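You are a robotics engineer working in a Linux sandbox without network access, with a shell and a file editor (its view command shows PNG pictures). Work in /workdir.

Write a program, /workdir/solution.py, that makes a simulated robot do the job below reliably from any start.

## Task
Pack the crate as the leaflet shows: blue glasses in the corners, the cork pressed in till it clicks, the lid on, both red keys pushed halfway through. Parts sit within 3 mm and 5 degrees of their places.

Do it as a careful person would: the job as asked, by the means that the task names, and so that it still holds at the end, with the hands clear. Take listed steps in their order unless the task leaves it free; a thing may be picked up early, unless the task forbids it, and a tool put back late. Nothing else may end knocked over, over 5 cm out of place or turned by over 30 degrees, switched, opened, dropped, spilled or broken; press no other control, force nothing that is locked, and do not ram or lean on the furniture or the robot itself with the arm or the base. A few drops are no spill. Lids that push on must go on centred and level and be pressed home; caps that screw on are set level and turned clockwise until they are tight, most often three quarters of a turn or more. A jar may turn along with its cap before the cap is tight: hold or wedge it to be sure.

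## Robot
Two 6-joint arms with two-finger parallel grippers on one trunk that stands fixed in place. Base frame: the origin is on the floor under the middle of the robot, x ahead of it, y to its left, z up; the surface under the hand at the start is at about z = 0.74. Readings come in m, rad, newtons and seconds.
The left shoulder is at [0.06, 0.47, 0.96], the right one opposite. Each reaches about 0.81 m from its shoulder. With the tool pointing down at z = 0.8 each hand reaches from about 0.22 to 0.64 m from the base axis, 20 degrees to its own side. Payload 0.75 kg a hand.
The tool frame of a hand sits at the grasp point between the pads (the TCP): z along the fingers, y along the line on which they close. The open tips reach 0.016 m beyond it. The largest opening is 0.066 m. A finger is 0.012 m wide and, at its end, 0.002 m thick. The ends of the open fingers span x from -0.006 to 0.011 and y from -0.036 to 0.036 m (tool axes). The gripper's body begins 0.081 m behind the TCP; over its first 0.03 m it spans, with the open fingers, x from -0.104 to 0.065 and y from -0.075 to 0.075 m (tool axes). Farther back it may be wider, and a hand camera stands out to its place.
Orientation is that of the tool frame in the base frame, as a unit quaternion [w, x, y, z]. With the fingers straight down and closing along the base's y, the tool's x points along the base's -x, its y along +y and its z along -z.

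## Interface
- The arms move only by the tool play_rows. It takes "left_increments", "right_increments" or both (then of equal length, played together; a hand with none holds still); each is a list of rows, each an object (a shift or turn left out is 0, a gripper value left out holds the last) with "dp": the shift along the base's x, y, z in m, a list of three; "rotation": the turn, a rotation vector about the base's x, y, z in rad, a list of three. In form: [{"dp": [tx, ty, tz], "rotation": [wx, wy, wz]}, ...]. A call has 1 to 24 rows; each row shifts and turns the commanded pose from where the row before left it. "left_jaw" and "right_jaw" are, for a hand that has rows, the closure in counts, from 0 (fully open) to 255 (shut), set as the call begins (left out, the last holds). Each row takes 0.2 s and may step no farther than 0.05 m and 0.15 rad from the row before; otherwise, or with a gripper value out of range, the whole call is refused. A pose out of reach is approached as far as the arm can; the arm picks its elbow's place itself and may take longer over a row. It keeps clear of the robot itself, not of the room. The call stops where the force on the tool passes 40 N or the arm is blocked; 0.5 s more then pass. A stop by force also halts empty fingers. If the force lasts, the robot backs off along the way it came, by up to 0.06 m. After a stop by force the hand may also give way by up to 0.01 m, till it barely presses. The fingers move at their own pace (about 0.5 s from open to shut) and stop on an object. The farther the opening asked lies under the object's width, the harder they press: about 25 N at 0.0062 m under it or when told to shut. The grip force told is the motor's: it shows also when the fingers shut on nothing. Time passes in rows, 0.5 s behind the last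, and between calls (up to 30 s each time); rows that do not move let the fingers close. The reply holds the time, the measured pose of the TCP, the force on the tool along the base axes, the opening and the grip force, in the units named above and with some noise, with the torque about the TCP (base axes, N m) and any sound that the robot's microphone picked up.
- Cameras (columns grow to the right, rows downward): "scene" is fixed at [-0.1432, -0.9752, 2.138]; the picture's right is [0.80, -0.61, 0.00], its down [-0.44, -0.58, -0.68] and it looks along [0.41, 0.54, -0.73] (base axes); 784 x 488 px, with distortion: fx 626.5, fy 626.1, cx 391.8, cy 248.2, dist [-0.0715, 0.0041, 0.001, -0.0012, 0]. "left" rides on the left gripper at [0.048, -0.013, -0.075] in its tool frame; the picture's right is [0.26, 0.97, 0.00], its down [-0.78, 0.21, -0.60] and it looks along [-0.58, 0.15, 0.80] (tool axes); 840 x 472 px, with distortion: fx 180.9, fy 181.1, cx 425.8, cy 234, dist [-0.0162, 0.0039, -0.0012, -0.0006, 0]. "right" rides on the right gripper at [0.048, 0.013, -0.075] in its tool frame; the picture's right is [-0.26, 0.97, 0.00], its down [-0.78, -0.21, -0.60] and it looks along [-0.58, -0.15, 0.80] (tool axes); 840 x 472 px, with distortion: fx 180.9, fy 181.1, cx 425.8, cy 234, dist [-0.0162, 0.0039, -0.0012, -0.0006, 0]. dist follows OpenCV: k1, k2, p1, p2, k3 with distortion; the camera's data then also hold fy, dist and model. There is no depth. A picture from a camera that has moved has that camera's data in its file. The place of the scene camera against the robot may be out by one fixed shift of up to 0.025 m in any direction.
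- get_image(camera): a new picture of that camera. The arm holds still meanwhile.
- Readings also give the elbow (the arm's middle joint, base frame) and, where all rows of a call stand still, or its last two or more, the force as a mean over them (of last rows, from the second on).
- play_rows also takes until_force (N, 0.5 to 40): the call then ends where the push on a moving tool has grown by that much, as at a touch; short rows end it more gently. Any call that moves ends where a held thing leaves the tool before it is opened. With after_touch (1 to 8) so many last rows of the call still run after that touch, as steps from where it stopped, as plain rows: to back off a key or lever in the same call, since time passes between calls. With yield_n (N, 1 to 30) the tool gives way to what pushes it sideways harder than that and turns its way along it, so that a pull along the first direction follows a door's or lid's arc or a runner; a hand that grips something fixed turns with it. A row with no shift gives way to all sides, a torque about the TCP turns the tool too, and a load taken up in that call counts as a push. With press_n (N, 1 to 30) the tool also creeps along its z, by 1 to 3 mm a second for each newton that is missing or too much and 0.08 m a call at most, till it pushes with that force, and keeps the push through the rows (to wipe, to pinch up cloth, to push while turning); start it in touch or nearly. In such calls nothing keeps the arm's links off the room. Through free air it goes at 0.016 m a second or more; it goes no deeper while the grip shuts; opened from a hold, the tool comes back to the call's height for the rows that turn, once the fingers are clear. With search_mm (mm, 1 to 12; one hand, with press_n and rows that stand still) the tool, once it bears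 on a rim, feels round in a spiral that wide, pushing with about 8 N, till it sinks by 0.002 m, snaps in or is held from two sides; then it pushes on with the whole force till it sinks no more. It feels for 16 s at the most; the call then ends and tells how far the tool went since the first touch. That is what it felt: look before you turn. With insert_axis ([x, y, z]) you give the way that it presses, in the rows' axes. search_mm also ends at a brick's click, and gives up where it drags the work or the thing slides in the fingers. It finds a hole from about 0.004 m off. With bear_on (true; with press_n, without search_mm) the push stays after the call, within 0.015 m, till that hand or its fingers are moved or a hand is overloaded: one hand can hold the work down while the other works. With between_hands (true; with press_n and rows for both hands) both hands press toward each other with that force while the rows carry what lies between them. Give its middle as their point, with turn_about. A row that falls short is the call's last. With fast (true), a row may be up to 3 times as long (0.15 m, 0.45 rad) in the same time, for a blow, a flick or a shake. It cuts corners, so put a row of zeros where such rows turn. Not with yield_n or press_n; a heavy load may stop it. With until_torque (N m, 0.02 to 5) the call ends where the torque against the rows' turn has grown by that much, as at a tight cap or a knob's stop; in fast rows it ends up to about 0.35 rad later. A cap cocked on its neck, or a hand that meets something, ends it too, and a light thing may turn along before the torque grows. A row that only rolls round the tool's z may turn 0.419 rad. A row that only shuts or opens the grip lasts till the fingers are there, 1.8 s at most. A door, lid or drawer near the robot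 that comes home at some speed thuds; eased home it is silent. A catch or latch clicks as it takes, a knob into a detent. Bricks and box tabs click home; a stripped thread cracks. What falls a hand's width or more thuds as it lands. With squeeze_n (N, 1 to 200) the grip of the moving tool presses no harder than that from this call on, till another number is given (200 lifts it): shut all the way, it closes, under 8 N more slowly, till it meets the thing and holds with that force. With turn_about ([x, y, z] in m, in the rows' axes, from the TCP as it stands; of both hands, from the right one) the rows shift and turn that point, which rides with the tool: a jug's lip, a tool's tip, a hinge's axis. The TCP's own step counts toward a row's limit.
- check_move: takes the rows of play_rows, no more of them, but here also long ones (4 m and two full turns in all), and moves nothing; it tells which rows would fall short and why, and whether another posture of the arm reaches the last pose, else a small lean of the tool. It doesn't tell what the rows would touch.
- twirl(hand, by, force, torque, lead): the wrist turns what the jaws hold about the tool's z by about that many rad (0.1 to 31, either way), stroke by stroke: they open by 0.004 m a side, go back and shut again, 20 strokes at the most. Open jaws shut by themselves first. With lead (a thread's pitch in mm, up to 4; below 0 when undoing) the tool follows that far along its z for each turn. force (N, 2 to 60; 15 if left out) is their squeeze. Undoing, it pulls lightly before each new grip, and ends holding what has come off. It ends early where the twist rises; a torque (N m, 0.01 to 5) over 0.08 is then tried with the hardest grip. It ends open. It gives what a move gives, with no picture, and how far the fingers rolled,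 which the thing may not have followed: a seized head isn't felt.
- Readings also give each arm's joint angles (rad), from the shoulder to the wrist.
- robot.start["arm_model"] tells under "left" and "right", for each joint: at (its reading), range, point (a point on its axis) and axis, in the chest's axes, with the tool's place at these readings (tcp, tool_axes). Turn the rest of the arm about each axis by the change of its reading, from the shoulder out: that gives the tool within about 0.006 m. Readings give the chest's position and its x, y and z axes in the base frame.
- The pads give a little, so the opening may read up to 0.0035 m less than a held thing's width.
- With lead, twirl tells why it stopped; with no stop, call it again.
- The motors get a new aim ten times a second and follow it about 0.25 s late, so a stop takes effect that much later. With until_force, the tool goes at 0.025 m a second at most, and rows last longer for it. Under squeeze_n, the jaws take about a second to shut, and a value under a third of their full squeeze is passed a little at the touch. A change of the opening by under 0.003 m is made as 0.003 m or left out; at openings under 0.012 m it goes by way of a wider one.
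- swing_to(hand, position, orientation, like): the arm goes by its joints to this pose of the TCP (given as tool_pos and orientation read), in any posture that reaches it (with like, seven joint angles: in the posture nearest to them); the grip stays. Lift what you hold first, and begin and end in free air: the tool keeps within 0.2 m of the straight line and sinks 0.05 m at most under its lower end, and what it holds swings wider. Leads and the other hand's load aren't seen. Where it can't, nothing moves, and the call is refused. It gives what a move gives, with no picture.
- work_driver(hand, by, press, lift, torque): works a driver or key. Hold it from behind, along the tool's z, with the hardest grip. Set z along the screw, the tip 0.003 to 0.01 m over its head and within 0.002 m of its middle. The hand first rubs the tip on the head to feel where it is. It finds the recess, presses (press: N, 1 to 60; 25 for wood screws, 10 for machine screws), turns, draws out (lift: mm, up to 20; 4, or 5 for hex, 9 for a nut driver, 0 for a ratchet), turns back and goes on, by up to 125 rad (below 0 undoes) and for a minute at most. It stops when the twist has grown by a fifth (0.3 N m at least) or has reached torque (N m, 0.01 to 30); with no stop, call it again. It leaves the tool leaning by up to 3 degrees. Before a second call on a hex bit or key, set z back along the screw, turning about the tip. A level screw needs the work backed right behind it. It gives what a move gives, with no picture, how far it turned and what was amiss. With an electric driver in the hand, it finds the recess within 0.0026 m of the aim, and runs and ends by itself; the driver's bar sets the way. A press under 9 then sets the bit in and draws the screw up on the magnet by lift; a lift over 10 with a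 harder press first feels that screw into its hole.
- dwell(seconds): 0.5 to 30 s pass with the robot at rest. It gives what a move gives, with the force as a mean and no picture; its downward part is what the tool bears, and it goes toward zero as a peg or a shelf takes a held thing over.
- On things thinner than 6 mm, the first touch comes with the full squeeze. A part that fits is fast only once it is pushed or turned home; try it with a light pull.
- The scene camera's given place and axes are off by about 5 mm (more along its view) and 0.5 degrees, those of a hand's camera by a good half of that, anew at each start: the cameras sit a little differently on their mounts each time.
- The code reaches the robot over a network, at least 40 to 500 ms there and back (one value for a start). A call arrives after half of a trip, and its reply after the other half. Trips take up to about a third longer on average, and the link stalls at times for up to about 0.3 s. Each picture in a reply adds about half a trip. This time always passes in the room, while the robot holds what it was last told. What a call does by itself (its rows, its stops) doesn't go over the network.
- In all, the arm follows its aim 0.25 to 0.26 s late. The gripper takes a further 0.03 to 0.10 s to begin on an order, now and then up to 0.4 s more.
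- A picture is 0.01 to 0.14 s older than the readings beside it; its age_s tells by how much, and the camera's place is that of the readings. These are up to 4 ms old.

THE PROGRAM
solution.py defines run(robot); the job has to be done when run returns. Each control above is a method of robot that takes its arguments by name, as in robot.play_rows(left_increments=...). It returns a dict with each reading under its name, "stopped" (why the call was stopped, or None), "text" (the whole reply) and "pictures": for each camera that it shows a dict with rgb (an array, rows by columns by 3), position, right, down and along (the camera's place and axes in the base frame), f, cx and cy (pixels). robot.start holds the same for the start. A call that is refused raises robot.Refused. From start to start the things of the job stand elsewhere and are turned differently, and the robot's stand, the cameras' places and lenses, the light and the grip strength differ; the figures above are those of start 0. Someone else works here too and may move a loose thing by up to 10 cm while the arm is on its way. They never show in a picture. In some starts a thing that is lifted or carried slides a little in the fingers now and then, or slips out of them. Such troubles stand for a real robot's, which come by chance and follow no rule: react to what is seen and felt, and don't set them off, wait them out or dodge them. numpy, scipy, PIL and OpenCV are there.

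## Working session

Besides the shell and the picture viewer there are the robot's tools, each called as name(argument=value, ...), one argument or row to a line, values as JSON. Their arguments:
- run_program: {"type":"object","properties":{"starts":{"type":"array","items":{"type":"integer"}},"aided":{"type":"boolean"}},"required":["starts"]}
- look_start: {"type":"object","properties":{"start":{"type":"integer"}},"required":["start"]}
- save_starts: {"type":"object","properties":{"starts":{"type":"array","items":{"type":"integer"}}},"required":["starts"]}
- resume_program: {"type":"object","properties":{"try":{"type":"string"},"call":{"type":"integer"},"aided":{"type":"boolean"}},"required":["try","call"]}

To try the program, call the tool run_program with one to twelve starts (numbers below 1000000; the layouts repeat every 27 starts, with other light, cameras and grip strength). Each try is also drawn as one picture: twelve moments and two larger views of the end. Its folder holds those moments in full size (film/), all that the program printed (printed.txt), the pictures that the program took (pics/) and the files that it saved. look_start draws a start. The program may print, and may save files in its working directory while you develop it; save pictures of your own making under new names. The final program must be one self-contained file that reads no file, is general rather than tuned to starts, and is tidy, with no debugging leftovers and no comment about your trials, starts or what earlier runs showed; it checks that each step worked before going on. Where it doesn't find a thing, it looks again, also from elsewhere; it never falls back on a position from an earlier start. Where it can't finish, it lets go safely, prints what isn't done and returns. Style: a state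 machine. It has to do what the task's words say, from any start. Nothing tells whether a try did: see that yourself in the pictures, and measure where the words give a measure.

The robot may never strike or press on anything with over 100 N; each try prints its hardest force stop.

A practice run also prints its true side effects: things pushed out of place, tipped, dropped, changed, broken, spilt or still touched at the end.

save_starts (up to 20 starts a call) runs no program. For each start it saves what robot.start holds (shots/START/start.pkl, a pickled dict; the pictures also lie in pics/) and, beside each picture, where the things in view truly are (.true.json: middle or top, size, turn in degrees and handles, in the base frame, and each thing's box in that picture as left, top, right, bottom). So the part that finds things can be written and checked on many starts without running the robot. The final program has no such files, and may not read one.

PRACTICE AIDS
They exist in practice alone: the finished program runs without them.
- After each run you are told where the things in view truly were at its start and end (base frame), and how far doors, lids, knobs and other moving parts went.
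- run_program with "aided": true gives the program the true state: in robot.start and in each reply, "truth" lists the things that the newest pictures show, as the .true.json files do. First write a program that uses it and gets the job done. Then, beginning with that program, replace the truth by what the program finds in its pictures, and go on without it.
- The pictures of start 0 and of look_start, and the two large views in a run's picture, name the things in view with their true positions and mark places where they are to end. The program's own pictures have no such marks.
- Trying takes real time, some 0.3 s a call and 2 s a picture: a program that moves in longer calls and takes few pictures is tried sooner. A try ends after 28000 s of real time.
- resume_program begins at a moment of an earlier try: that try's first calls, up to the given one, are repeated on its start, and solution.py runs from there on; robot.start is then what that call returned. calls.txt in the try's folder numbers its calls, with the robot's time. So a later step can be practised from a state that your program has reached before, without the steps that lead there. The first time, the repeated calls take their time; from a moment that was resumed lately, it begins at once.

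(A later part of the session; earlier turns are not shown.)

```bash
cd /workdir && cat src/g_world.py
```

```text
# ---------------------------------------------------------------- what stands on the table

WOOD, BROWN = Tint(29, 14, 0.27, 0.12), Tint(19, 18, 0.14, 0.08)
RED, GREEN, BLUE, ORANGE = Tint(3, 11, 0.38, 0.15), Tint(130, 22, 0.3, 0.1), Tint(228, 22, 0.25, 0.15), Tint(22, 14, 0.42, 0.25)


def resting(shape, degrees):
    """The pose in which a shape, tipped about its y axis, touches a level top with its middle over the origin."""
    pose = frame(rotation=about_y(degrees * DEG))
    return shifted(pose, -apply(pose, shape.middle) * (1, 1, 0) - apply(pose, shape.vertices)[:, 2].min() * EZ)


def is_tipped(pose):
    return bool(tilt_of(pose) > 25 * DEG)


def nearest_alike(kind, pose, like):
    """Of the poses that fill a place, the one turned most nearly like another."""
    angle = yaw_of(inverse(pose) @ like)
    return pose @ flat(0, 0, 0, angle - wrap(angle, kind.period) if kind.period else angle)


def squared(kind, pose):
    """Of the poses that look the same, one that is upright or tipped about its y axis."""
    if kind.shape is KEY and pose[2, 2] < 0:
        pose = pose @ frame(rotation=about_y(np.pi))
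    downward = frame(rotation=about_y(np.pi / 2 if pose[2, 2] > -0.9 else np.pi))
    return nearest_alike(kind, pose, downward) if is_tipped(pose) else pose


class Kind:
    """A sort of thing. `period` is the turn after which it looks the same, 0 if round; `tips` are the tilts at which it can lie.

    `proof` is the least support of its edges, and the least share of its tint, at which it counts as found.
    `doubles` are the turns about its middle by which a fit may be wrong and still look nearly right.
    """

    def __init__(self, name, shape, tint, period, tips=(), wobble=0.7 * DEG, proof=(0.41, 0), tight=False, doubles=((180, 0, 0),)):
        self.name, self.shape, self.tint, self.period = name, shape, tint, period
        self.wobble, self.proof, self.tight = wobble, proof, tight
        self.spread = np.array([7 * MM, 7 * MM, 2.5 * MM, wobble, wobble, 6 * DEG if period else 0.1 * DEG])
        self.rests = [resting(shape, degrees) for degrees in (0, *tips)]
        self.doubles = [frame(shape.middle, turn(np.array(degrees) * DEG)) @ frame(-shape.middle) for degrees in doubles]

    def guesses(self, pose):
        return [pose] + [squared(self, pose @ double) for double in self.doubles]


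class Kinds:
    crate = Kind("crate", CRATE, WOOD, np.pi, doubles=[(0, 0, 90)])
    rack = Kind("rack", RACK, WOOD, 2 * np.pi, doubles=[(0, 0, 90), (0, 0, 180), (0, 0, -90)])
    stand = Kind("stand", STAND, None, 2 * np.pi)
    tray = Kind("tray", TRAY, None, np.pi)
    leaflet = Kind("leaflet", LEAFLET, None, 2 * np.pi)
    slots_up = Kind("divider with its slots up", SLOTS_UP, None, np.pi, [45, 90], 2 * DEG, (0.64, 0), tight=True)
    slots_down = Kind("divider with its slots down", SLOTS_DOWN, None, np.pi, [45, 90], 2 * DEG, (0.64, 0), tight=True)
    flask = Kind("flask", FLASK, GREEN, 0, [90], 8 * DEG)
    corked = Kind("corked flask", CORKED, GREEN, 0, [90], 4 * DEG)
    cork = Kind("cork", CORK, BROWN, 0, [61, 90], 4 * DEG, (0.57, 0.7))
    blue = Kind("blue glass", GLASS, BLUE, 0, [87.4])
    orange = Kind("orange glass", GLASS, ORANGE, 0, [87.4])
    lid = Kind("lid", LID, WOOD, np.pi, proof=(0.58, 0), tight=True, doubles=[(0, 0, 90)])
    key = Kind("key", KEY, RED, np.pi, [90], 7 * DEG, (0.56, 0.88), doubles=[(0, 90, 0)])


Part = namedtuple("Part", "shape pose")


class Thing:
    """One thing, at a pose relative to what carries it: an arm, another thing or the room."""

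    def __init__(self, kind, local, parent=None):
        self.kind, self.shape, self.local, self.parent = kind, kind.shape, local, parent
        self.grasp = None  # how it was last taken
        self.place = None  # the place in the crate that it fills

    @property
    def pose(self):
        return self.local if self.parent is None else self.parent.pose @ self.local

    @property
    def middle(self):
        return apply(self.pose, self.shape.middle)

    @property
    def tight(self):
        """Whether it sits in the slots of another thing."""
        return self.kind.tight and isinstance(self.parent, Thing) and tilt_of(self.local) < 6 * DEG

    def put(self, pose, parent=None):
        self.local, self.parent = pose if parent is None else inverse(parent.pose) @ pose, parent


def gap(shape, pose, other, other_pose, most):
    """The distance between two shapes, up to `most`."""
    between = inverse(pose) @ other_pose
    if size(apply(between, other.middle) - shape.middle) < shape.radius + other.radius + most:
        for solid, points in ((shape, apply(between, other.wire)), (other, apply(inverse(between), shape.wire))):
            points = points[((points > solid.low - most) & (points < solid.high + most)).all(1)]
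            if len(points):
                most = min(most, solid.distance(points).min())
    return most


def foot(shape, pose):
    """The height of a shape's lowest point."""
    return apply(pose, shape.vertices)[:, 2].min()


def shown(view, shape, pose, others):
    """The share of a shape that a view shows."""
    return view.shows(apply(inverse(view.pose) @ pose, shape.cloud[0]), in_view(view, others)).mean()


def in_view(view, things):
    """Things as shapes with poses in a camera's axes."""
    back = inverse(view.pose)
    return [(thing.shape, back @ thing.pose) for thing in things]


def paleness(view, seen, others):
    """From -1 to 1, whether a cork's plug looks paler than its head, as it should; 0 where one of them is hidden."""
    lights = []
    for part, cover in ((CORK_PLUG, CORK_HEAD), (CORK_HEAD, CORK_PLUG)):
        points = apply(seen, part.cloud[0])
        points = points[view.shows(points, [*others, (cover, seen)])]
        if len(points) < 8:
            return 0.0
        lights.append(view.sample(view.project(points)[None]).mean())
    return np.clip((lights[0] / (lights[1] + 1e-3) - 1.8) / 0.3, -1, 1)


def novelty(view, shape, seen, others):
    """The share of a shape's edges that a view shows, leaving out those that other shapes account for."""
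    trace = Trace(view, shape, seen, others, 3.0)
    if trace.count < 3:
        return 0.0
    trace.search(seen, 2)
    weights = trace.pull(np.zeros(trace.count), 0.8)[1]
    for other, pose in others:
        known = Trace(view, other, pose, others, 2.0) if gap(shape, seen, other, pose, 0.1) < 0.1 else None
        if known and known.count:
            known.locate(pose)
            apart = trace.origin[:, None] - known.origin
            along = (abs((apart * known.normal).sum(2)) < 1.5) & (abs(trace.tangent @ known.tangent.T) > 0.9)
            weights[(along & (np.linalg.norm(apart, axis=2) < 3)).any(1)] = 0
    return weights.sum() / trace.weight.sum()


Match = namedtuple("Match", "pose support tint count views paleness")


def merit(match):
    return match.support * min(match.tint + 0.3, 1) + 0.25 * match.paleness


class Chart(Picture):
    """The table seen from straight above, pieced together from views."""

    CELL, CORNER, CELLS = 3 * MM, np.array([0.15, -0.66]), (250, 440)

    def __init__(self, views, level=TABLE + 16 * MM):
        self.level, self.places = level, self.CORNER + self.CELL * np.moveaxis(np.indices(self.CELLS), 0, -1)
        points = np.dstack([self.places, np.full(self.CELLS, level)]).reshape(-1, 3)
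        colour, total = np.full((len(points), 3), 5e-7), np.full(len(points), 1e-6)
        for view in views:
            seen = apply(inverse(view.pose), points)
            weight = ((view.pose[2, 3] - level) / (seen * seen).sum(1)) ** 4
            good = weight > 0.5
            good[good] = view.shows(seen[good])
            colour += (weight * good)[:, None] * view.sample(view.project(seen).reshape(*self.CELLS, 2)).reshape(-1, 3)
            total += weight * good
        super().__init__((colour / total[:, None]).reshape(*self.CELLS, 3).astype(np.float32))

    def footprint(self, points, middle, cells):
        """The outline of points, filled, in a picture whose corner lies at `middle` less half its size."""
        image = np.zeros(cells, np.uint8)
        corners = ((points[:, :2] - middle) / self.CELL + np.array(cells) // 2)[:, ::-1]
        cv2.fillConvexPoly(image, cv2.convexHull((corners * 16).round().astype(np.int32)), 255, cv2.LINE_AA, 4)
        return image.astype(np.float32) / 255

    def seeds(self, kind, rest, taken, count, over=()):
        """Poses at which the chart has the kind's tint and outline: away from the taken things, and over some others."""
        yaws = np.arange(0, np.pi if is_tipped(rest) else kind.period + 1e-9, 10 * DEG)
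        free = np.ones(self.CELLS, np.float32)
        for thing in (*taken, *over):
            covered = self.footprint(apply(thing.pose, thing.shape.vertices), self.places[self.CELLS[0] // 2, self.CELLS[1] // 2], self.CELLS)
            free *= covered if thing in over else 1 - covered
        stain, grain, scores = self.stain(kind.tint or WOOD) * free, self.grain(0.7) * free[..., None], []
        for yaw in yaws:
            inner = self.footprint(apply(flat(0, 0, 0, yaw) @ rest, kind.shape.vertices), 0, [2 * int(kind.shape.radius / self.CELL) + 13] * 2)
            outer = cv2.dilate(inner, np.ones((9, 9))) - cv2.dilate(inner, np.ones((3, 3)))
            rim = Picture(np.dstack([inner] * 3)).grain(0.7)
            rim = rim / np.linalg.norm(rim, axis=2).sum()
            scores.append(cv2.filter2D(stain, -1, inner / inner.sum() - 0.6 * outer / outer.sum())
                          + sum(cv2.filter2D(grain[..., k], -1, 1.5 * rim[..., k]) for k in range(2)))
        scores, seeds = np.array(scores), []
        while len(seeds) < count and scores.max() > 0.3:
            k, row, column = np.unravel_index(scores.argmax(), scores.shape)
            seeds.append(flat(*self.places[row, column], yaw=yaws[k]) @ rest)
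            near = np.linalg.norm(self.places - self.places[row, column], axis=2) < 0.8 * kind.shape.radius
            scores[:, near] = 0
        return seeds


class World:
    """The things that have been found."""

    def __init__(self):
        self.things = [Thing(Kinds.stand, flat(0, 0))]

    def all(self, *kinds):
        return [thing for thing in self.things if thing.kind in kinds]

    def one(self, kind):
        return next(iter(self.all(kind)), None)

    def add(self, kind, pose, parent=None):
        self.things.append(Thing(kind, pose, parent))
        return self.things[-1]

    def apart_from(self, *things):
        return [thing for thing in self.things if thing not in things]

    def load(self, arm):
        return next((thing for thing in self.things if thing.parent is arm), None)

    def missing(self, places):
        """How many things of each kind have yet to be found for these places, the largest kinds first."""
        kinds = sorted({place.kind for place in places}, key=lambda kind: (-kind.shape.radius, kind.name))
        counts = {kind: sum(place.kind is kind for place in places) - sum(not thing.place for thing in self.all(kind)) for kind in kinds}
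        return {kind: count for kind, count in counts.items() if count > 0}

    def under(self, point):
        """The crate or the rack, if a point lies over it."""
        return next((base for base in self.all(Kinds.crate, Kinds.rack) if (abs(apply(inverse(base.pose), point)[:2]) < base.shape.high[:2]).all()), None)

    def whole(self, thing, without=None):
        """A thing and those that sit tightly in it, and a kind for what they make together."""
        group = [thing] + [other for other in self.things if other.parent is thing and other.tight and other is not without]
        kind = copy(thing.kind)
        if group[1:]:
            kind.shape = joined([(thing.shape, np.eye(4))] + [(other.shape, other.local) for other in group[1:]])
        return group, kind

    def match(self, kind, pose, views, spread, others, most=4):
        """Fits a thing near a pose to the views that show it best."""
        centre = frame(apply(pose, kind.shape.middle))
        sights = []
        for view in views:
            back, share = inverse(view.pose), shown(view, kind.shape, pose, others)
            if share > 0.15:
                sight = view, kind.shape, back @ centre, inverse(centre) @ pose, in_view(view, others)
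                sights.append((share / size(centre[:3, 3] - view.pose[:3, 3]) ** 2, sight))
        sights = [sight for _, sight in sorted(sights, key=lambda entry: -entry[0])[:most]]
        if not sights:
            return Match(pose, 0.0, 0.0, 0, [], 0.0)
        fit = refit(sights, 1.5 * spread, hunt(sights, spread, kind.tint, 300)[[0, 6]], (4, 2.5, 2))
        pose = centre @ nudge(fit.x) @ inverse(centre) @ pose
        tint, sights = 1.0, [(view, outer @ nudge(fit.x) @ inner, around) for view, _, outer, inner, around in sights]
        if kind.tint:
            patches = [(Patch(view, kind.shape, kind.tint, seen, around), seen) for view, seen, around in sights]
            tint = np.average([patch.means(seen[None])[0][0] for patch, seen in patches], weights=[patch.share + 1e-6 for patch, _ in patches])
        pale = paleness(*sights[0]) if kind.shape is CORK and is_tipped(pose) else 0.0
        return Match(pose, fit.support, tint, fit.count, [view for view, _, _ in sights], pale)

    def is_new(self, kind, match):
        """Whether a match rests on something without cutting into it, and is not made up of the edges of known things."""
        space = min([foot(kind.shape, match.pose) - TABLE] + [gap(kind.shape, match.pose, other.shape, other.pose, 0.02) for other in self.things])
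        shares = (novelty(view, kind.shape, inverse(view.pose) @ match.pose, in_view(view, self.things)) for view in match.views[:2])
        return -6 * MM < space < 10 * MM and np.mean(list(shares)) > max(0.85 * kind.proof[0], 0.42)

    def candidates(self, kind, chart, views, count, others, rough=False):
        """Matches of an upright kind apart from other things, best first. Rough views are uncalibrated, and used singly."""
        big, most, matches = kind.shape.radius > 0.05, 1 if rough else 4, []
        taken = [thing for thing in others if (big or thing.kind not in (Kinds.rack, Kinds.tray)) and not isinstance(thing.parent, Arm)]
        spread = kind.spread + rough * np.array([6 * MM, 6 * MM, 5 * MM, 2.5 * DEG, 2.5 * DEG, 0])
        for seed in chart.seeds(kind, kind.rests[0], taken, count) if kind.tint else ():
            seed[2, 3] += TRAY_FLOOR * MM * (kind.shape is GLASS) + BOARD * MM * (not big and bool(self.under(seed[:3, 3])))
            matches += [self.match(kind, guess, views, spread, others, most) for guess in (kind.guesses(seed) if kind.period else [seed])]
        for factor in (1, 0.5) if matches and big else ():
            matches += [self.match(kind, guess, views, factor * spread, others, most) for guess in kind.guesses(max(matches, key=merit).pose)]
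        return sorted(matches, key=merit, reverse=True)

    def fallen(self, kind, chart, views, count):
        """Matches of a kind that lies anyhow, at about the chart's level, and shows well."""
        ground, matches = chart.level - 16 * MM, []
        taken = [thing for thing in self.things if thing.kind is kind or foot(thing.shape, thing.pose) < chart.level < thing.middle[2] - 4 * MM]
        for rest in kind.rests:
            for seed in chart.seeds(kind, rest, taken, count, self.all(Kinds.crate) if ground > TABLE + MM else ()):
                seed[2, 3] += ground - TABLE + 4 * MM
                for guess in [seed, seed @ inverse(rest) @ flat(0, 0, 0, np.pi) @ rest] if is_tipped(rest) else kind.guesses(seed):
                    match = self.match(kind, guess, views, np.repeat([8 * MM, 12 * DEG], 3), self.things)
                    matches.append(self.match(kind, match.pose, views, np.repeat([3 * MM, 4 * DEG], 3), self.things))
        return [match for match in matches if match.count > 90 and match.tint > 0.7
                and max(shown(view, kind.shape, match.pose, self.things) for view in match.views) > 0.6]
```

```bash
cd /workdir && cat src/h_plan.py
```

```text
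# ---------------------------------------------------------------- grasps and plans

CRUISE = TABLE + 0.13
Grasp = namedtuple("Grasp", "pose held width opening cost edgewise", defaults=[False])
Place = namedtuple("Place", "kind pose entry")
Plan = namedtuple("Plan", "cost arm thing grasp goal place")


def grasps_at(points, headings, leans, width, opening, cost=0.0, twist=0.0, base=np.eye(4)):
    """Tool poses in a thing's axes, and its pose in the tool's once the fingers have shut and turned it by `twist`.

    Lengths are in millimetres and angles in degrees.
    """
    def tool(point, heading, lean):
        axes = pointing(heading * DEG, lean * DEG)
        return base @ frame(np.array(point) * MM - axes @ PAD, axes)

    return [Grasp(tool(point, heading + twist, lean), inverse(tool(point, heading, lean)), width * MM, opening * MM, cost + ((lean - 5) / 25) ** 2)
            for point, heading, lean in product(points, headings, leans)]


def grasps_of(thing):
    """The ways to hold a thing for its place, deep in the fingers if there is room."""
    kind, all_round = thing.kind, range(0, 360, 15)
    if kind is Kinds.key:
        return grasps_at([(0, -17, 0), (0, 17, 0)], (90, -90), range(-20, 50, 10), 12, 30) if thing.pose[2, 2] > 0.7 else []
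    if kind is Kinds.crate:
        return grasps_at([(-85.5, 0, 44), (85.5, 0, 44)], (90, -90), range(0, 45, 5), 9, 28)
    if kind is Kinds.rack:
        return grasps_at([(x, 0, 17) for x in RACK_SLOTS], (90, -90), range(0, 35, 10), 16, 28)
    if kind is Kinds.lid:
        return [grasp for twist, along in product(range(-36, 37, 12), (-10, 0, 10))
                for grasp in grasps_at([(along, 0, 23)], (0, 180), range(0, 54, 4), 18, 40 + abs(twist) / 2, (twist / 15) ** 2 + abs(along) / 4, twist)]
    if kind in (Kinds.flask, Kinds.corked):
        return grasps_at([(0, 0, 52.5)], all_round, range(0, 25, 10), 24.8, 44)
    if kind is Kinds.cork:
        return grasps_at([(0, 0, 15)], all_round, range(0, 25, 10), 24.8, 42)
    if kind.shape is GLASS:
        return [grasp for height, opening, cost in ((50, 56, 0), (58, 56, 3), (58, 49, 5))
                for grasp in grasps_at([(0, 0, height)], all_round, range(0, 45, 10), 40.5, opening, cost)]
    return [grasp for height, cost in ((25, 0), (30, 2)) for grasp in grasps_at([(0, 0, height)], (90, -90), range(-20, 45, 10), 3, 20, cost)]


def rough_grasps_of(thing):
    """The ways to hold a thing from above however it lies; they serve to move it somewhere handier, or to turn it over."""
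    kind, tilt, leans = thing.kind, np.arctan2(-thing.pose[2, 0], thing.pose[2, 2]), range(-45, 55, 5)
    if kind is Kinds.key:
        upright = thing.pose[2, 2] > 0.7
        base = np.eye(4) if upright else frame(rotation=about_y(-np.pi / 2))
        grasps = grasps_at([(0, 0, 2)], (0, 180), leans, 54, 66, 0.5, base=base)
        for twist in range(-45, 46, 15):
            grasps += grasps_at([(0, 0, 0)], (90, -90), range(0, 55, 5), 12 if upright else 16, 32 + abs(twist) / 3, (twist / 25) ** 2, twist, base)
        return grasps
    if not is_tipped(thing.pose) or kind is Kinds.lid:
        return grasps_at([(0, 0, 15)], range(0, 360, 15), range(0, 45, 10), 24.8, 42) if kind is Kinds.cork else grasps_of(thing)
    if kind.period:
        base = frame(kind.shape.middle, about_y(-np.pi / 2))
        return [grasp._replace(edgewise=True) for along, lean in product((-44, 44), range(0, 45, 10))
                for grasp in grasps_at([(0, along, 2 + 5 * np.sin(lean * DEG))], (90, -90), [lean], 42, 56, lean / 8, base=base)]
    girths = ([(24, 38, 0.3), (36, 39, 0), (48, 40, 0.3), (58, 41, 1)] if kind.shape is GLASS
              else [(14, 24.8, 0)] if kind is Kinds.cork else [(24, 46.6, 0), (52, 24.8, 2)])
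    return [grasp for (height, width, cost), (spare, tight) in product(girths, ((15, 0), (7, 2)))
            for grasp in grasps_at([(0, 0, 0)], (0, 180), leans, width, width + spare, cost + tight, base=frame(height * MM * EZ, about_y(-tilt)))]


def places_in_crate():
    """What goes where, in the leaflet's order. `entry` leads from a place to where the part comes free."""
    def place(kind, x, y, z, entry, yaw=0.0):
        return Place(kind, flat(x * MM, y * MM, z * MM, yaw), np.array(entry) * MM)

    over_walls = (0, 0, WALL_TOP - FLOOR)
    return [*(place(Kinds.slots_up, a * PITCH / 2, 0, FLOOR, over_walls) for a in (1, -1)),
            *(place(Kinds.slots_down, 0, a * PITCH / 2, FLOOR, over_walls, np.pi / 2) for a in (-1, 1)),
            place(Kinds.flask, 0, 0, FLOOR, over_walls),
            place(Kinds.cork, 0, 0, FLOOR + CORK_SEAT, (0, 0, 8)),
            *(place(Kinds.blue, a * PITCH, b * PITCH, FLOOR, over_walls) for b, a in product((1, -1), repeat=2)),
            *(place(Kinds.orange, a * PITCH, b * PITCH, FLOOR, over_walls) for a, b in ((0, 1), (1, 0), (0, -1), (-1, 0))),
            place(Kinds.lid, 0, 0, POST_SHOULDER, (0, 0, POST_TOP - POST_SHOULDER)),
            *(place(Kinds.key, 0, a * TENON, LID_TOP + 8, (0, -a * 35, 0)) for a in (-1, 1))]


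def alike(kind, pose):
    """The poses in which a thing fills the same place."""
    return [pose @ flat(0, 0, 0, yaw) for yaw in np.arange(0, 2 * np.pi - 1e-6, kind.period or 15 * DEG)]


def clearance(tool, opening, things, level=TABLE, most=8 * MM):
    """The room round a hand. Its body must keep farther off than its fingers."""
    for shape, spare in ((fingers(round(opening / MM)), 0), (HAND_BODY, 6 * MM)):
        most = min(most, foot(shape, tool) - level - 2 * spare + 2 * MM)
        for thing in things:
            if most > 0:
                most = gap(shape, tool, thing.shape, thing.pose, most + spare) - spare
    return most


def upward(tool):
    """The way up that keeps a thing midway between the fingers."""
    return unit(EZ - tool[2, 1] * tool[:3, 1])


def hand_at(pose, opening):
    return [Part(fingers(round(opening / MM)), pose), Part(HAND_BODY, pose)]


def release_opening(grasp, place):
    """How far the fingers open to let go; in the crate there is little room."""
    return max(grasp.width + 7 * MM, 14 * MM) if place else grasp.opening


class Planner:
    """Picks the arm and the grasp by which a thing gets to one of several poses with the most ease and room."""

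    def __init__(self, arms, world):
        self.arms, self.world = arms, world
        self.shunned = []  # arms and tool poses with which a grasp has failed

    def station(self, arm, tool, opening, offsets, things, level=TABLE):
        """The cost of being at a pose and at some offsets from it."""
        poses = [shifted(tool, offset) for offset in ((0, 0, 0), *offsets)]
        strain = max(arm.strain(pose) for pose in poses)
        room = min(clearance(pose, opening, things, level) for pose in poses) if np.isfinite(strain) else 0
        return strain + (8 * MM / room - 1) if room > 1.2 * MM else np.inf

    def pick(self, arm, thing, grasp):
        """The cost of getting the fingers round a thing. As a last resort they may roll a toppled neighbour aside."""
        tool = thing.pose @ grasp.pose
        if gap(HAND_BODY, tool, thing.shape, thing.pose, 4 * MM) < 4 * MM:
            return np.inf
        others, turned = self.world.apart_from(thing), tool @ grasp.held
        jostles = size(difference(turned, thing.pose)[3:]) > DEG and any(
            gap(thing.shape, turned, other.shape, other.pose, 2 * MM) < 2 * MM for other in others if other is not thing.parent)
        firm = [other for other in others if other.kind.period or not is_tipped(other.pose)]
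        holder = hand_at(thing.parent.pose, thing.parent.opening) if thing.parent in self.arms else []
        level, above = min(foot(thing.shape, thing.pose), TABLE), [0.03 * upward(tool)]
        cost = self.station(arm, tool, grasp.opening, above, others + holder, level)
        if np.isinf(cost) and firm != others and clearance(shifted(tool, 9 * MM * EZ), grasp.opening, others, level) > 0:
            cost = 10 + self.station(arm, tool, grasp.opening, above, firm + holder, level)
        return cost + 4 * jostles

    def plan(self, thing, goals, grasps, place=None):
        """The best plan, or None. `goals` are pairs of a pose and its own cost. A held thing is taken over only with the grasps given."""
        options = [(0, 0, arm, thing.grasp._replace(held=thing.local)) for arm in self.arms if thing.parent is arm]
        for arm, grasp in product([arm for arm in self.arms if not self.world.load(arm)], grasps):
            tool = thing.pose @ grasp.pose
            cost = grasp.cost + sum(2 for other, pose in self.shunned if other is arm and size(difference(pose, tool)[3:]) < 25 * DEG)
            options.append((cost + arm.strain(tool), cost, arm, grasp))
        others = [other for other in self.world.apart_from(thing) if other.parent is not thing]
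        entry = self.world.one(Kinds.crate).pose[:3, :3] @ place.entry if place else np.zeros(3)
        way_in = [entry + 0.025 * EZ, entry] + [entry / 3, entry * 2 / 3] * bool(size(entry) > 2 * entry[2])
        best, known, poses = Plan(np.inf, *[None] * 5), {}, np.reshape([goal for goal, _ in goals], (-1, 4, 4))
        for bound, cost, arm, grasp in sorted(options, key=lambda option: option[0]):
            if bound >= best.cost:
                break
            ends, opening = poses @ inverse(grasp.held), release_opening(grasp, place)
            sound = np.flatnonzero((ends[:, 2, 2] < -0.4) & (abs(ends[:, 2, 1]) < np.where(poses[:, 2, 3] > CRUISE, 0.8, 0.3)))
            if len(sound) and thing.parent is not arm:
                cost += self.pick(arm, thing, grasp)
            for end, (goal, extra) in ((ends[k], goals[k]) for k in sound):
                if cost + extra < best.cost:
                    key = (arm, opening, (end.round(3) + 0.0).tobytes())
                    if key not in known:
                        known[key] = self.station(arm, end, opening, way_in, others)
                    if cost + extra + known[key] < best.cost:
                        best = Plan(cost + extra + known[key], arm, thing, grasp, goal, place)
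        return best if best.arm else None


# ---------------------------------------------------------------- getting about


class Pilot:
    """Moves the hands over the things on the table, and takes pictures."""

    def __init__(self, arms, world):
        self.arms, self.world = arms, world

    def other(self, arm):
        return self.arms[self.arms[0] is arm]

    def parts(self, arm, pose):
        """The hand and its load as shapes, with the tool at a pose."""
        load = self.world.load(arm)
        return hand_at(pose, arm.opening) + ([Part(load.shape, pose @ load.local)] if load else [])

    def lowest(self, arm, pose):
        """The lowest point of the hand and its load, which may hang a little askew."""
        load = self.world.load(arm)
        heights = [foot(*part) for part in self.parts(arm, pose)]
        return min(*heights, heights[-1] - 0.1 * load.shape.radius if load else np.inf)

    def room(self, arm, pose, most):
        """The distance from a hand and its load to the other hand and the leaflet."""
        other = self.other(arm)
        around = self.parts(other, other.pose) + [(thing.shape, thing.pose) for thing in self.world.all(Kinds.leaflet)]
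        return min(gap(*part, *obstacle, most) for part in self.parts(arm, pose) for obstacle in around)

    def raised(self, arm, pose, reach=0.596):
        """A pose lifted clear of everything on the table, and drawn in where that takes it out of reach."""
        pose = shifted(pose, max(CRUISE - self.lowest(arm, pose), 0) * EZ)
        outward = unit((apply(pose, -WRIST * EZ) - arm.shoulder) * (1, 1, 0))
        return shifted(pose, -1.1 * max(arm.stretch(pose) - reach, 0) * outward)

    def rise(self, arm):
        pose = self.raised(arm, arm.pose)
        if pose[2, 3] > arm.pose[2, 3] + 8 * MM:
            arm.line(pose, 0.02)

    def route(self, arm, goal):
        """The readings on a way over to above the goal, and the room that it leaves."""
        start, goal, routes = arm.pose, self.raised(arm, goal), []
        for via in ([], [start], [goal], [start, goal]):
            stops = [arm.solve(pose, 0.605) for pose in [self.raised(arm, pose, 0.48) for pose in via] + [goal]]
            if any(joints is None for joints in stops):
                continue
            path = [joints for a, b in zip([arm.joints] + stops, stops) for joints in arm.sweep(a, b)]
            lifted = [arm.solve(self.raised(arm, arm.pose_at(joints), 0.6), 0.605) for joints in path]
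            path = [old if new is None or size(new - old) > 0.5 else new for old, new in zip(path, lifted)]
            routes.append((min(self.room(arm, arm.pose_at(joints), 25 * MM) for joints in path), path))
            if routes[-1][0] >= min(self.room(arm, start, 25 * MM), self.room(arm, goal, 25 * MM)) - 1 * MM:
                break
        return max(routes, key=lambda route: route[0], default=(0, None))

    def travel(self, arm, goal, insist=True):
        """Goes up, and over to above the goal; the other hand makes way if need be."""
        self.rise(arm)
        if arm.calls > 25:
            arm.swing(arm.joints)
        room, path = self.route(arm, goal)
        if room < 10 * MM and insist:
            self.park(self.other(arm), False)
            room, path = self.route(arm, goal)
        if room <= 0:
            raise Trouble(f"there is no free way for the {arm.hand} hand")
        arm.follow(path)

    def home(self, arm):
        """The pose in which a hand waits; a load stays about level."""
        lean = min(np.arccos(-arm.pose[2, 2]), 40 * DEG) if self.world.load(arm) else 10 * DEG
        return frame((0.39 + 0.1 * np.sin(lean - 10 * DEG), 0.45 * arm.side, 0.98), pointing(0, lean))

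    def park(self, arm, insist=True):
        if size(difference(self.home(arm), arm.pose)[:3]) > 0.03:
            self.travel(arm, self.home(arm), insist)

    def viewpoint(self, arm, target, distance, turned=0.0, roll=0.0, aside=0.0):
        """A pose from which the camera sees a point, as steeply and from as near that distance as may be."""
        best = None
        for lean, factor, extra in product(np.arange(10, 55, 5) * DEG, (1, 1.13, 1.27, 1.42, 1.6), (0, -0.3, 0.3)):
            axes = pointing(arm.heading(target) + turned + extra, lean, roll)
            pose = frame(target - axes @ (arm.mount[:3, 3] + factor * distance * unit(np.array([-0.1, np.tan(aside), 1]))), axes)
            cost = lean / (15 * DEG) + 6 * (factor - 1) + 2 * abs(extra) + 0.5 * arm.strain(pose)
            if cost < (best[0] if best else np.inf) and self.lowest(arm, pose) > CRUISE and self.room(arm, pose, 0.03) >= 0.03:
                best = cost, pose

    def post(self, arm, thing, tools):
        """Takes an idle hand to where it best sees what the other one holds at the first of some poses."""
        worker, view = self.other(arm), copy(arm.view)
        busy = [part for tool in tools for part in self.parts(worker, tool)]
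        pose = tools[0] @ thing.local
        target = apply(pose, thing.shape.middle)
        hiding = busy[:2] + [(other.shape, other.pose) for other in self.world.things if size(other.middle - target) < 0.15 and other is not thing]
        view.screens = [(fingers(round(arm.opening / MM)), inverse(arm.mount))]
        own = unit(target - apply(tools[0], worker.mount[:3, 3]))

        def worth(tool):
            strain, back = arm.strain(tool), inverse(tool @ arm.mount)
            if strain > 3 or (abs(view.project(apply(back, target)) - view.centre + (0, 100)) > (330, 110)).any():
                return 0
            count = Trace(view, thing.shape, back @ pose, [(shape, back @ at) for shape, at in hiding], 4.0).count
            return count * (1.1 - (own @ unit(target - inverse(back)[:3, 3])) ** 2) / (1 + 0.1 * strain)

        options = [(1.4 * worth(arm.pose), arm.pose)]
        for bearing, distance, aside, lean in product(np.arange(-150, 151, 20) * DEG, (0.17, 0.21, 0.25, 0.29), (-1, 0, 1), (15 * DEG, 40 * DEG)):
            bearing += arm.heading(target)
            axes = pointing(bearing + aside * 50 * DEG, lean)
            tool = self.raised(arm, frame(target - distance * about_z(bearing)[:, 0] - axes @ arm.mount[:3, 3], axes))
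            options.append((worth(tool), tool))
        for value, tool in sorted(options, key=lambda option: -option[0]):
            if value > 0 and min(gap(*part, *obstacle, 0.035) for part in self.parts(arm, tool) for obstacle in busy) >= 0.035:
                if tool is options[0][1]:
                    return True
                room, path = self.route(arm, tool)
                if room >= 20 * MM:
                    arm.follow(path)
                    return True
        return False

    def look(self, arm):
        view, other = arm.look(), self.other(arm)
        view.screens += [(shape, inverse(view.pose) @ pose) for shape, pose in self.parts(other, other.pose)[:2]]
        return view

    def look_at(self, arm, target, distance, *angles):
        """A list of one view of a point, or of none if no pose gives one."""
        self.park(self.other(arm))
        pose = self.viewpoint(arm, np.array(target), distance, *angles)
        if pose is None:
            return []
        self.travel(arm, pose)
        return [self.look(arm)]
```

```bash
cd /workdir && cat src/i_scout.py
```

```text
# ---------------------------------------------------------------- finding things

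OUTLOOKS = ((0.6, 0.38), (0.33, 0.34), (0.33, 0.06), (0.55, 0.05))
RACKED = [(kind, frame((x * MM, 0, BOARD * MM))) for kind, x in zip([Kinds.slots_up] * 2 + [Kinds.slots_down] * 2, RACK_SLOTS)]


def note(*words):
    print(*words)


def levelled(pose):
    return flat(*pose[:2, 3], TABLE, yaw_of(pose))


def settled(pose):
    """The pose turned so that the axis which is most nearly plumb is plumb."""
    axis = pose[:3, abs(pose[2, :3]).argmax()]
    return stepped(pose, np.r_[0, 0, 0, np.arccos(min(abs(axis[2]), 1)) * unit(np.cross(axis * axis[2], EZ))])


class Scout:
    """Calibrates the arms, finds the things and keeps their poses up to date."""

    def __init__(self, pilot):
        self.pilot, self.arms, self.world = pilot, pilot.arms, pilot.world
        self.calibration = None

    def look_over(self, arm, turned=0.0):
        """Views of an arm's half of the table."""
        return [view for x, y in OUTLOOKS for view in self.pilot.look_at(arm, (x, y * arm.side, TABLE), 0.28, turned * arm.side)]

    def look_round(self, arm, point, turned):
        """Views of the table round a point."""
        if size((point - arm.shoulder)[:2]) > 0.72:
            return []
        target = np.array([*point[:2], TABLE]) + 0.05 * about_z(arm.heading(point))[:, 0]
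        return [view for aside in (-30 * DEG, 30 * DEG) for view in self.pilot.look_at(arm, target, 0.28, turned + aside)]

    # -- calibration

    def survey(self, turned):
        """Measures both arms' errors against the crate, and enters the crate, the rack and the leaflet. Gives the views."""
        self.world.things, self.calibration, views = self.world.all(Kinds.stand), Calibration(self.arms), []
        for arm in self.arms:
            own = self.look_over(arm, turned)
            measure_mount(arm, own)
            own = [arm.place_view(view, view.joints, view.opening) for view in own]
            matches = self.world.candidates(Kinds.crate, Chart(own, TABLE + 23 * MM), own, 3, (), rough=True)
            note("crate", arm.hand, np.array([m.support * 100 for m in matches]))
            if not matches or matches[0].support < 0.6:
                raise Trouble("the crate is not in sight")
            pose, view = matches[0].pose, matches[0].views[0]
            if not self.calibration.landmarks:
                self.calibration.landmarks.append(nearest_alike(Kinds.crate, levelled(pose), np.eye(4)))
            self.sight(view, nearest_alike(Kinds.crate, pose, self.calibration.landmarks[0]), 0.3)
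            tour = self.tour(arm, ((35, -30, 0), (35, 60, 20), (-35, 30, 0), (-35, -70, -20)))
            if len(tour) < 2:
                raise Trouble("the crate has been moved")
            views += own + tour
        if not (self.tour(self.arms[0], ((0, 0, 0),)) or self.tour(self.arms[0], ((20, 30, 0),))):
            raise Trouble("the crate has been moved")
        views = [view.arm.place_view(view, view.joints, view.opening) for view in views]
        self.world.add(Kinds.crate, self.calibration.landmarks[0])
        rack = self.world.add(Kinds.rack, flat(0, 0))
        for kind, slot in RACKED:
            self.world.add(kind, slot, rack)
        if not self.refind(rack, views):
            raise Trouble("the rack is not in sight")
        self.find_leaflet(views)
        return views

    def sight(self, view, pose, doubt):
        """Adds a view of the crate near a pose to the calibration, if it shows there."""
        seen, root, fit = self.calibration.locate(view, CRATE, pose, doubt * np.r_[[5 * MM] * 3, [1.5 * DEG] * 3])
        note("sight", round(fit.support, 2), fit.x[:3] / MM, fit.x[3:] / DEG)
        if fit.support > 0.64:
            self.calibration.add(view, seen, root)
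        return fit.support > 0.64

    def tour(self, arm, angles):
        """Sights the crate from several sides; gives the views that showed it."""
        views = []
        for angle in angles:
            pose = self.calibration.landmarks[-1]
            views += [view for view in self.pilot.look_at(arm, pose[:3, 3] + 0.04 * EZ, 0.22, *np.array(angle) * DEG) if self.sight(view, pose, 1.0)]
        return views

    def recalibrate(self, crate):
        """Refines the arms' errors with the empty crate at a new place."""
        self.calibration.landmarks.append(crate.pose)
        for arm in self.arms:
            self.tour(arm, ((0, 0, 0), (30, 50, 0)))
        crate.put(self.calibration.landmarks[-1])

    # -- searching

    def find_leaflet(self, views):
        spread = np.array([25 * MM, 35 * MM, 1 * MM, 0.2 * DEG, 1 * DEG, 4 * DEG])
        x, y = self.world.one(Kinds.crate).pose[:2, 3]
        matches = [self.world.match(Kinds.leaflet, flat(x + 0.2, y + aside), views, spread, self.world.things, 6) for aside in (-0.1, 0, 0.07, 0.14, 0.21)]
        match = max(matches, key=merit)
        note("leaflet", round(match.support, 2), match.pose[:3, 3] / MM)
        if match.support > 0.5:
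            self.world.add(Kinds.leaflet, match.pose)

    def find_tray(self):
        """Enters the tray, if the glasses stand in two rows of four."""
        points = np.array([thing.middle[:2] for thing in self.world.all(Kinds.blue, Kinds.orange)], np.float32)
        if len(points) > 5:
            middle, sides, angle = cv2.minAreaRect(points)
            if size(np.sort(sides) - (0.066, 0.198)) < 0.02:
                self.world.add(Kinds.tray, flat(*middle, yaw=(angle + 90 * (sides[0] > sides[1])) * DEG))

    def refind(self, thing, views):
        """Searches the views for the crate or the rack, with what sits in it."""
        group, kind = self.world.whole(thing)
        others = [other for other in self.world.apart_from(thing) if other.parent is not thing]
        level = 16 if thing.kind is Kinds.rack else LID_TOP if group[-1].kind is Kinds.lid else WALL_TOP
        matches = self.world.candidates(kind, Chart(views, TABLE + level * MM), views, 3, others)
        note("refind", kind.name, np.array([m.support * 100 for m in matches[:5]]), matches and matches[0].pose[:3, 3] / MM)
        if matches and matches[0].support > 0.56:
            thing.put(nearest_alike(kind, levelled(matches[0].pose), thing.pose))
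            return True
        return False

    def enter(self, kind, places, matches, expected=False):
        """Enters things of a kind where the matches are convincing, as long as the places lack some."""
        for match in sorted(matches, key=merit, reverse=True):
            middle = apply(match.pose, kind.shape.middle)
            known = [thing for thing in self.world.things if thing.kind not in (Kinds.rack, Kinds.tray)]
            if (kind in self.world.missing(places) and match.support > kind.proof[0] and match.tint > max(kind.proof[1], 0.3 if match.support > 0.6 else 0.55)
                    and all(thing.shape.distance(apply(inverse(thing.pose), [middle]))[0] > 3 * MM for thing in known)
                    and (expected or self.world.is_new(kind, match))):
                self.world.add(kind, match.pose).put(squared(kind, match.pose), self.world.under(middle))
                note("found", kind.name, round(match.support, 2), round(match.tint, 2), middle / MM, round(tilt_of(match.pose) / DEG))

    def take_stock(self, views):
        """Checks the things that the views should show; forgets those that have gone, and finds the crate and the rack anew."""
        def in_sight(thing):
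            others = self.world.apart_from(*self.world.whole(thing)[0])
            return any(size(thing.middle - view.pose[:3, 3]) < 0.36 and shown(view, thing.shape, thing.pose, others) > 0.4 for view in views)

        loose = [thing for thing in self.world.apart_from(*self.world.all(Kinds.stand, Kinds.tray, Kinds.leaflet)) if not (thing.place or thing.tight or thing.parent in self.arms)]
        gone = [thing for thing in loose if in_sight(thing) and not self.track(thing, views, 1.5)]
        self.world.things = [thing for thing in self.world.things if thing not in gone or thing.kind in (Kinds.crate, Kinds.rack)]
        for thing in self.world.all(Kinds.crate, Kinds.rack):
            if thing in gone:
                self.refind(thing, views)

    def find_missing(self, places, views):
        """Looks for a thing for each place that has none yet."""
        chart, crate, rack = Chart(views), self.world.one(Kinds.crate), self.world.one(Kinds.rack)
        for kind, count in self.world.missing(places).items():
            hints = [crate.pose @ places[0].pose] * (places[0].kind is kind) + [rack.pose @ slot for other, slot in RACKED if other is kind]
            self.enter(kind, places, [self.world.match(kind, hint, views, kind.spread, self.world.things) for hint in hints], expected=True)
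            if kind in self.world.missing(places):
                self.enter(kind, places, self.world.candidates(kind, chart, views, count + 3, self.world.things))
        if not self.world.all(Kinds.tray):
            self.find_tray()

    def find_fallen(self, places, views):
        """Looks for missing things in any pose: on the table, and on top of the crate."""
        top = LID_TOP if any(lid.place for lid in self.world.all(Kinds.lid)) else WALL_TOP
        charts = [Chart(views, TABLE + (ground + 16) * MM) for ground in (0, top) if self.world.missing(places)]
        for kind, count in self.world.missing(places).items():
            self.enter(kind, places, [match for chart in charts for match in self.world.fallen(kind, chart, views, count + 3)])

    # -- measuring

    def track(self, thing, views, doubt=1.0):
        """Brings a thing's pose up to date; tells whether it is still there."""
        thing = thing.parent if thing.tight else thing
        group, kind = self.world.whole(thing)
        tipped = is_tipped(thing.pose)
        turns = [4 * DEG] * 3 if tipped else [kind.wobble / 2] * 2 + [2 * DEG if kind.period else 0.1 * DEG]
        spread = doubt * np.array([3.5 * MM, 3.5 * MM, (2.5 if tipped else 1.5) * MM, *turns])
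        unsure = tipped or kind.rests[1:] and thing.parent is not self.world.one(Kinds.crate)
        matches = [self.world.match(kind, pose, views, spread, self.world.apart_from(*group)) for pose in (kind.guesses(thing.pose) if unsure else [thing.pose])]
        match = max(matches, key=lambda match: merit(match) + 0.03 * (match is matches[0]))
        step = difference(match.pose, thing.pose)
        note("  track", kind.name, *[round(m.support, 2) for m in matches], "tint", round(match.tint, 2), match.count, step[:3] / MM, step[3:] / DEG)
        if match.support < (0.56 if kind.shape.radius > 0.05 else 0.42) or match.tint < (0.2 if match.support > 0.55 else 0.45):
            return False
        pose = squared(kind, match.pose)
        lies_flat = thing.kind is Kinds.key and size(difference(settled(pose), pose)[3:]) < 5 * DEG
        thing.put(settled(pose) if lies_flat else pose, thing.parent)
        return True

    def compare(self, thing, views, pivot, spread):
        """Fits a thing and the crate at once. Gives the crate's pose as the first view has it, or None if the thing does not show."""
        crate = self.world.one(Kinds.crate)
        group, whole = self.world.whole(crate, thing)
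        loose = [other for other in self.world.apart_from(thing, *group) if other.parent is crate]
        centre, pose = frame(crate.middle), thing.pose
        shift = np.array([2 * MM, 2 * MM, 1.5 * MM, 0.4 * DEG, 0.4 * DEG, 0.7 * DEG])
        hiding, about = [in_view(view, loose) for view in views], inverse(centre) @ crate.pose

        def poses(x):
            return pivot @ nudge(x[:6]) @ inverse(pivot) @ pose, centre @ nudge(x[6:12]) @ about

        def scene(x):
            mine, its = poses(x)
            parts = []
            for k, view in enumerate(views):
                back = inverse(centre @ nudge(x[12:] * k) @ inverse(centre) @ view.pose)
                a, b = (thing.shape, back @ mine), (whole.shape, back @ its)
                parts += [(view, *a, [b] + hiding[k]), (view, *b, [a] + hiding[k])]
            return parts

        start = np.zeros(18)
        first = scene(start)
        mine = [(view, shape, seen @ inverse(pose) @ pivot, inverse(pivot) @ pose, others) for view, shape, seen, others in first[::2]]
        its = [(view, shape, seen @ inverse(about), about, others) for view, shape, seen, others in first[1::2]]
        starts = [np.r_[a, b, np.zeros(6)] for a, b in zip(hunt(mine, spread, thing.kind.tint, 300)[[0, 6]], hunt(its, shift, None, 200)[[0, 4]])]
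        spreads = np.r_[1.5 * spread, 1.5 * shift, shift]
        fit = max((Fit(scene, spreads, x).refine((3, 2)) for x in starts + [start]), key=lambda fit: sum(fit.supports)).refine((2,))
        counts = np.array([trace.count for trace in fit.traces]).reshape(-1, 2) + 1e-6
        supports = (np.reshape(fit.supports, (-1, 2)) * counts).sum(0) / counts.sum(0)
        note("  compare", *["%d/%d" % (100 * s, t.count) for s, t in zip(fit.supports, fit.traces)], *(fit.x.reshape(3, 6) / np.repeat([MM, DEG], 3)))
        if supports[1] < 0.52:
            raise Trouble("the crate is not where it was")
        if supports[0] < 0.5:
            return None
        found, seen = poses(fit.x)
        crate.put(levelled(seen))
        thing.put(found if thing.parent in self.arms else crate.pose @ inverse(seen) @ found, thing.parent)
        return seen
```

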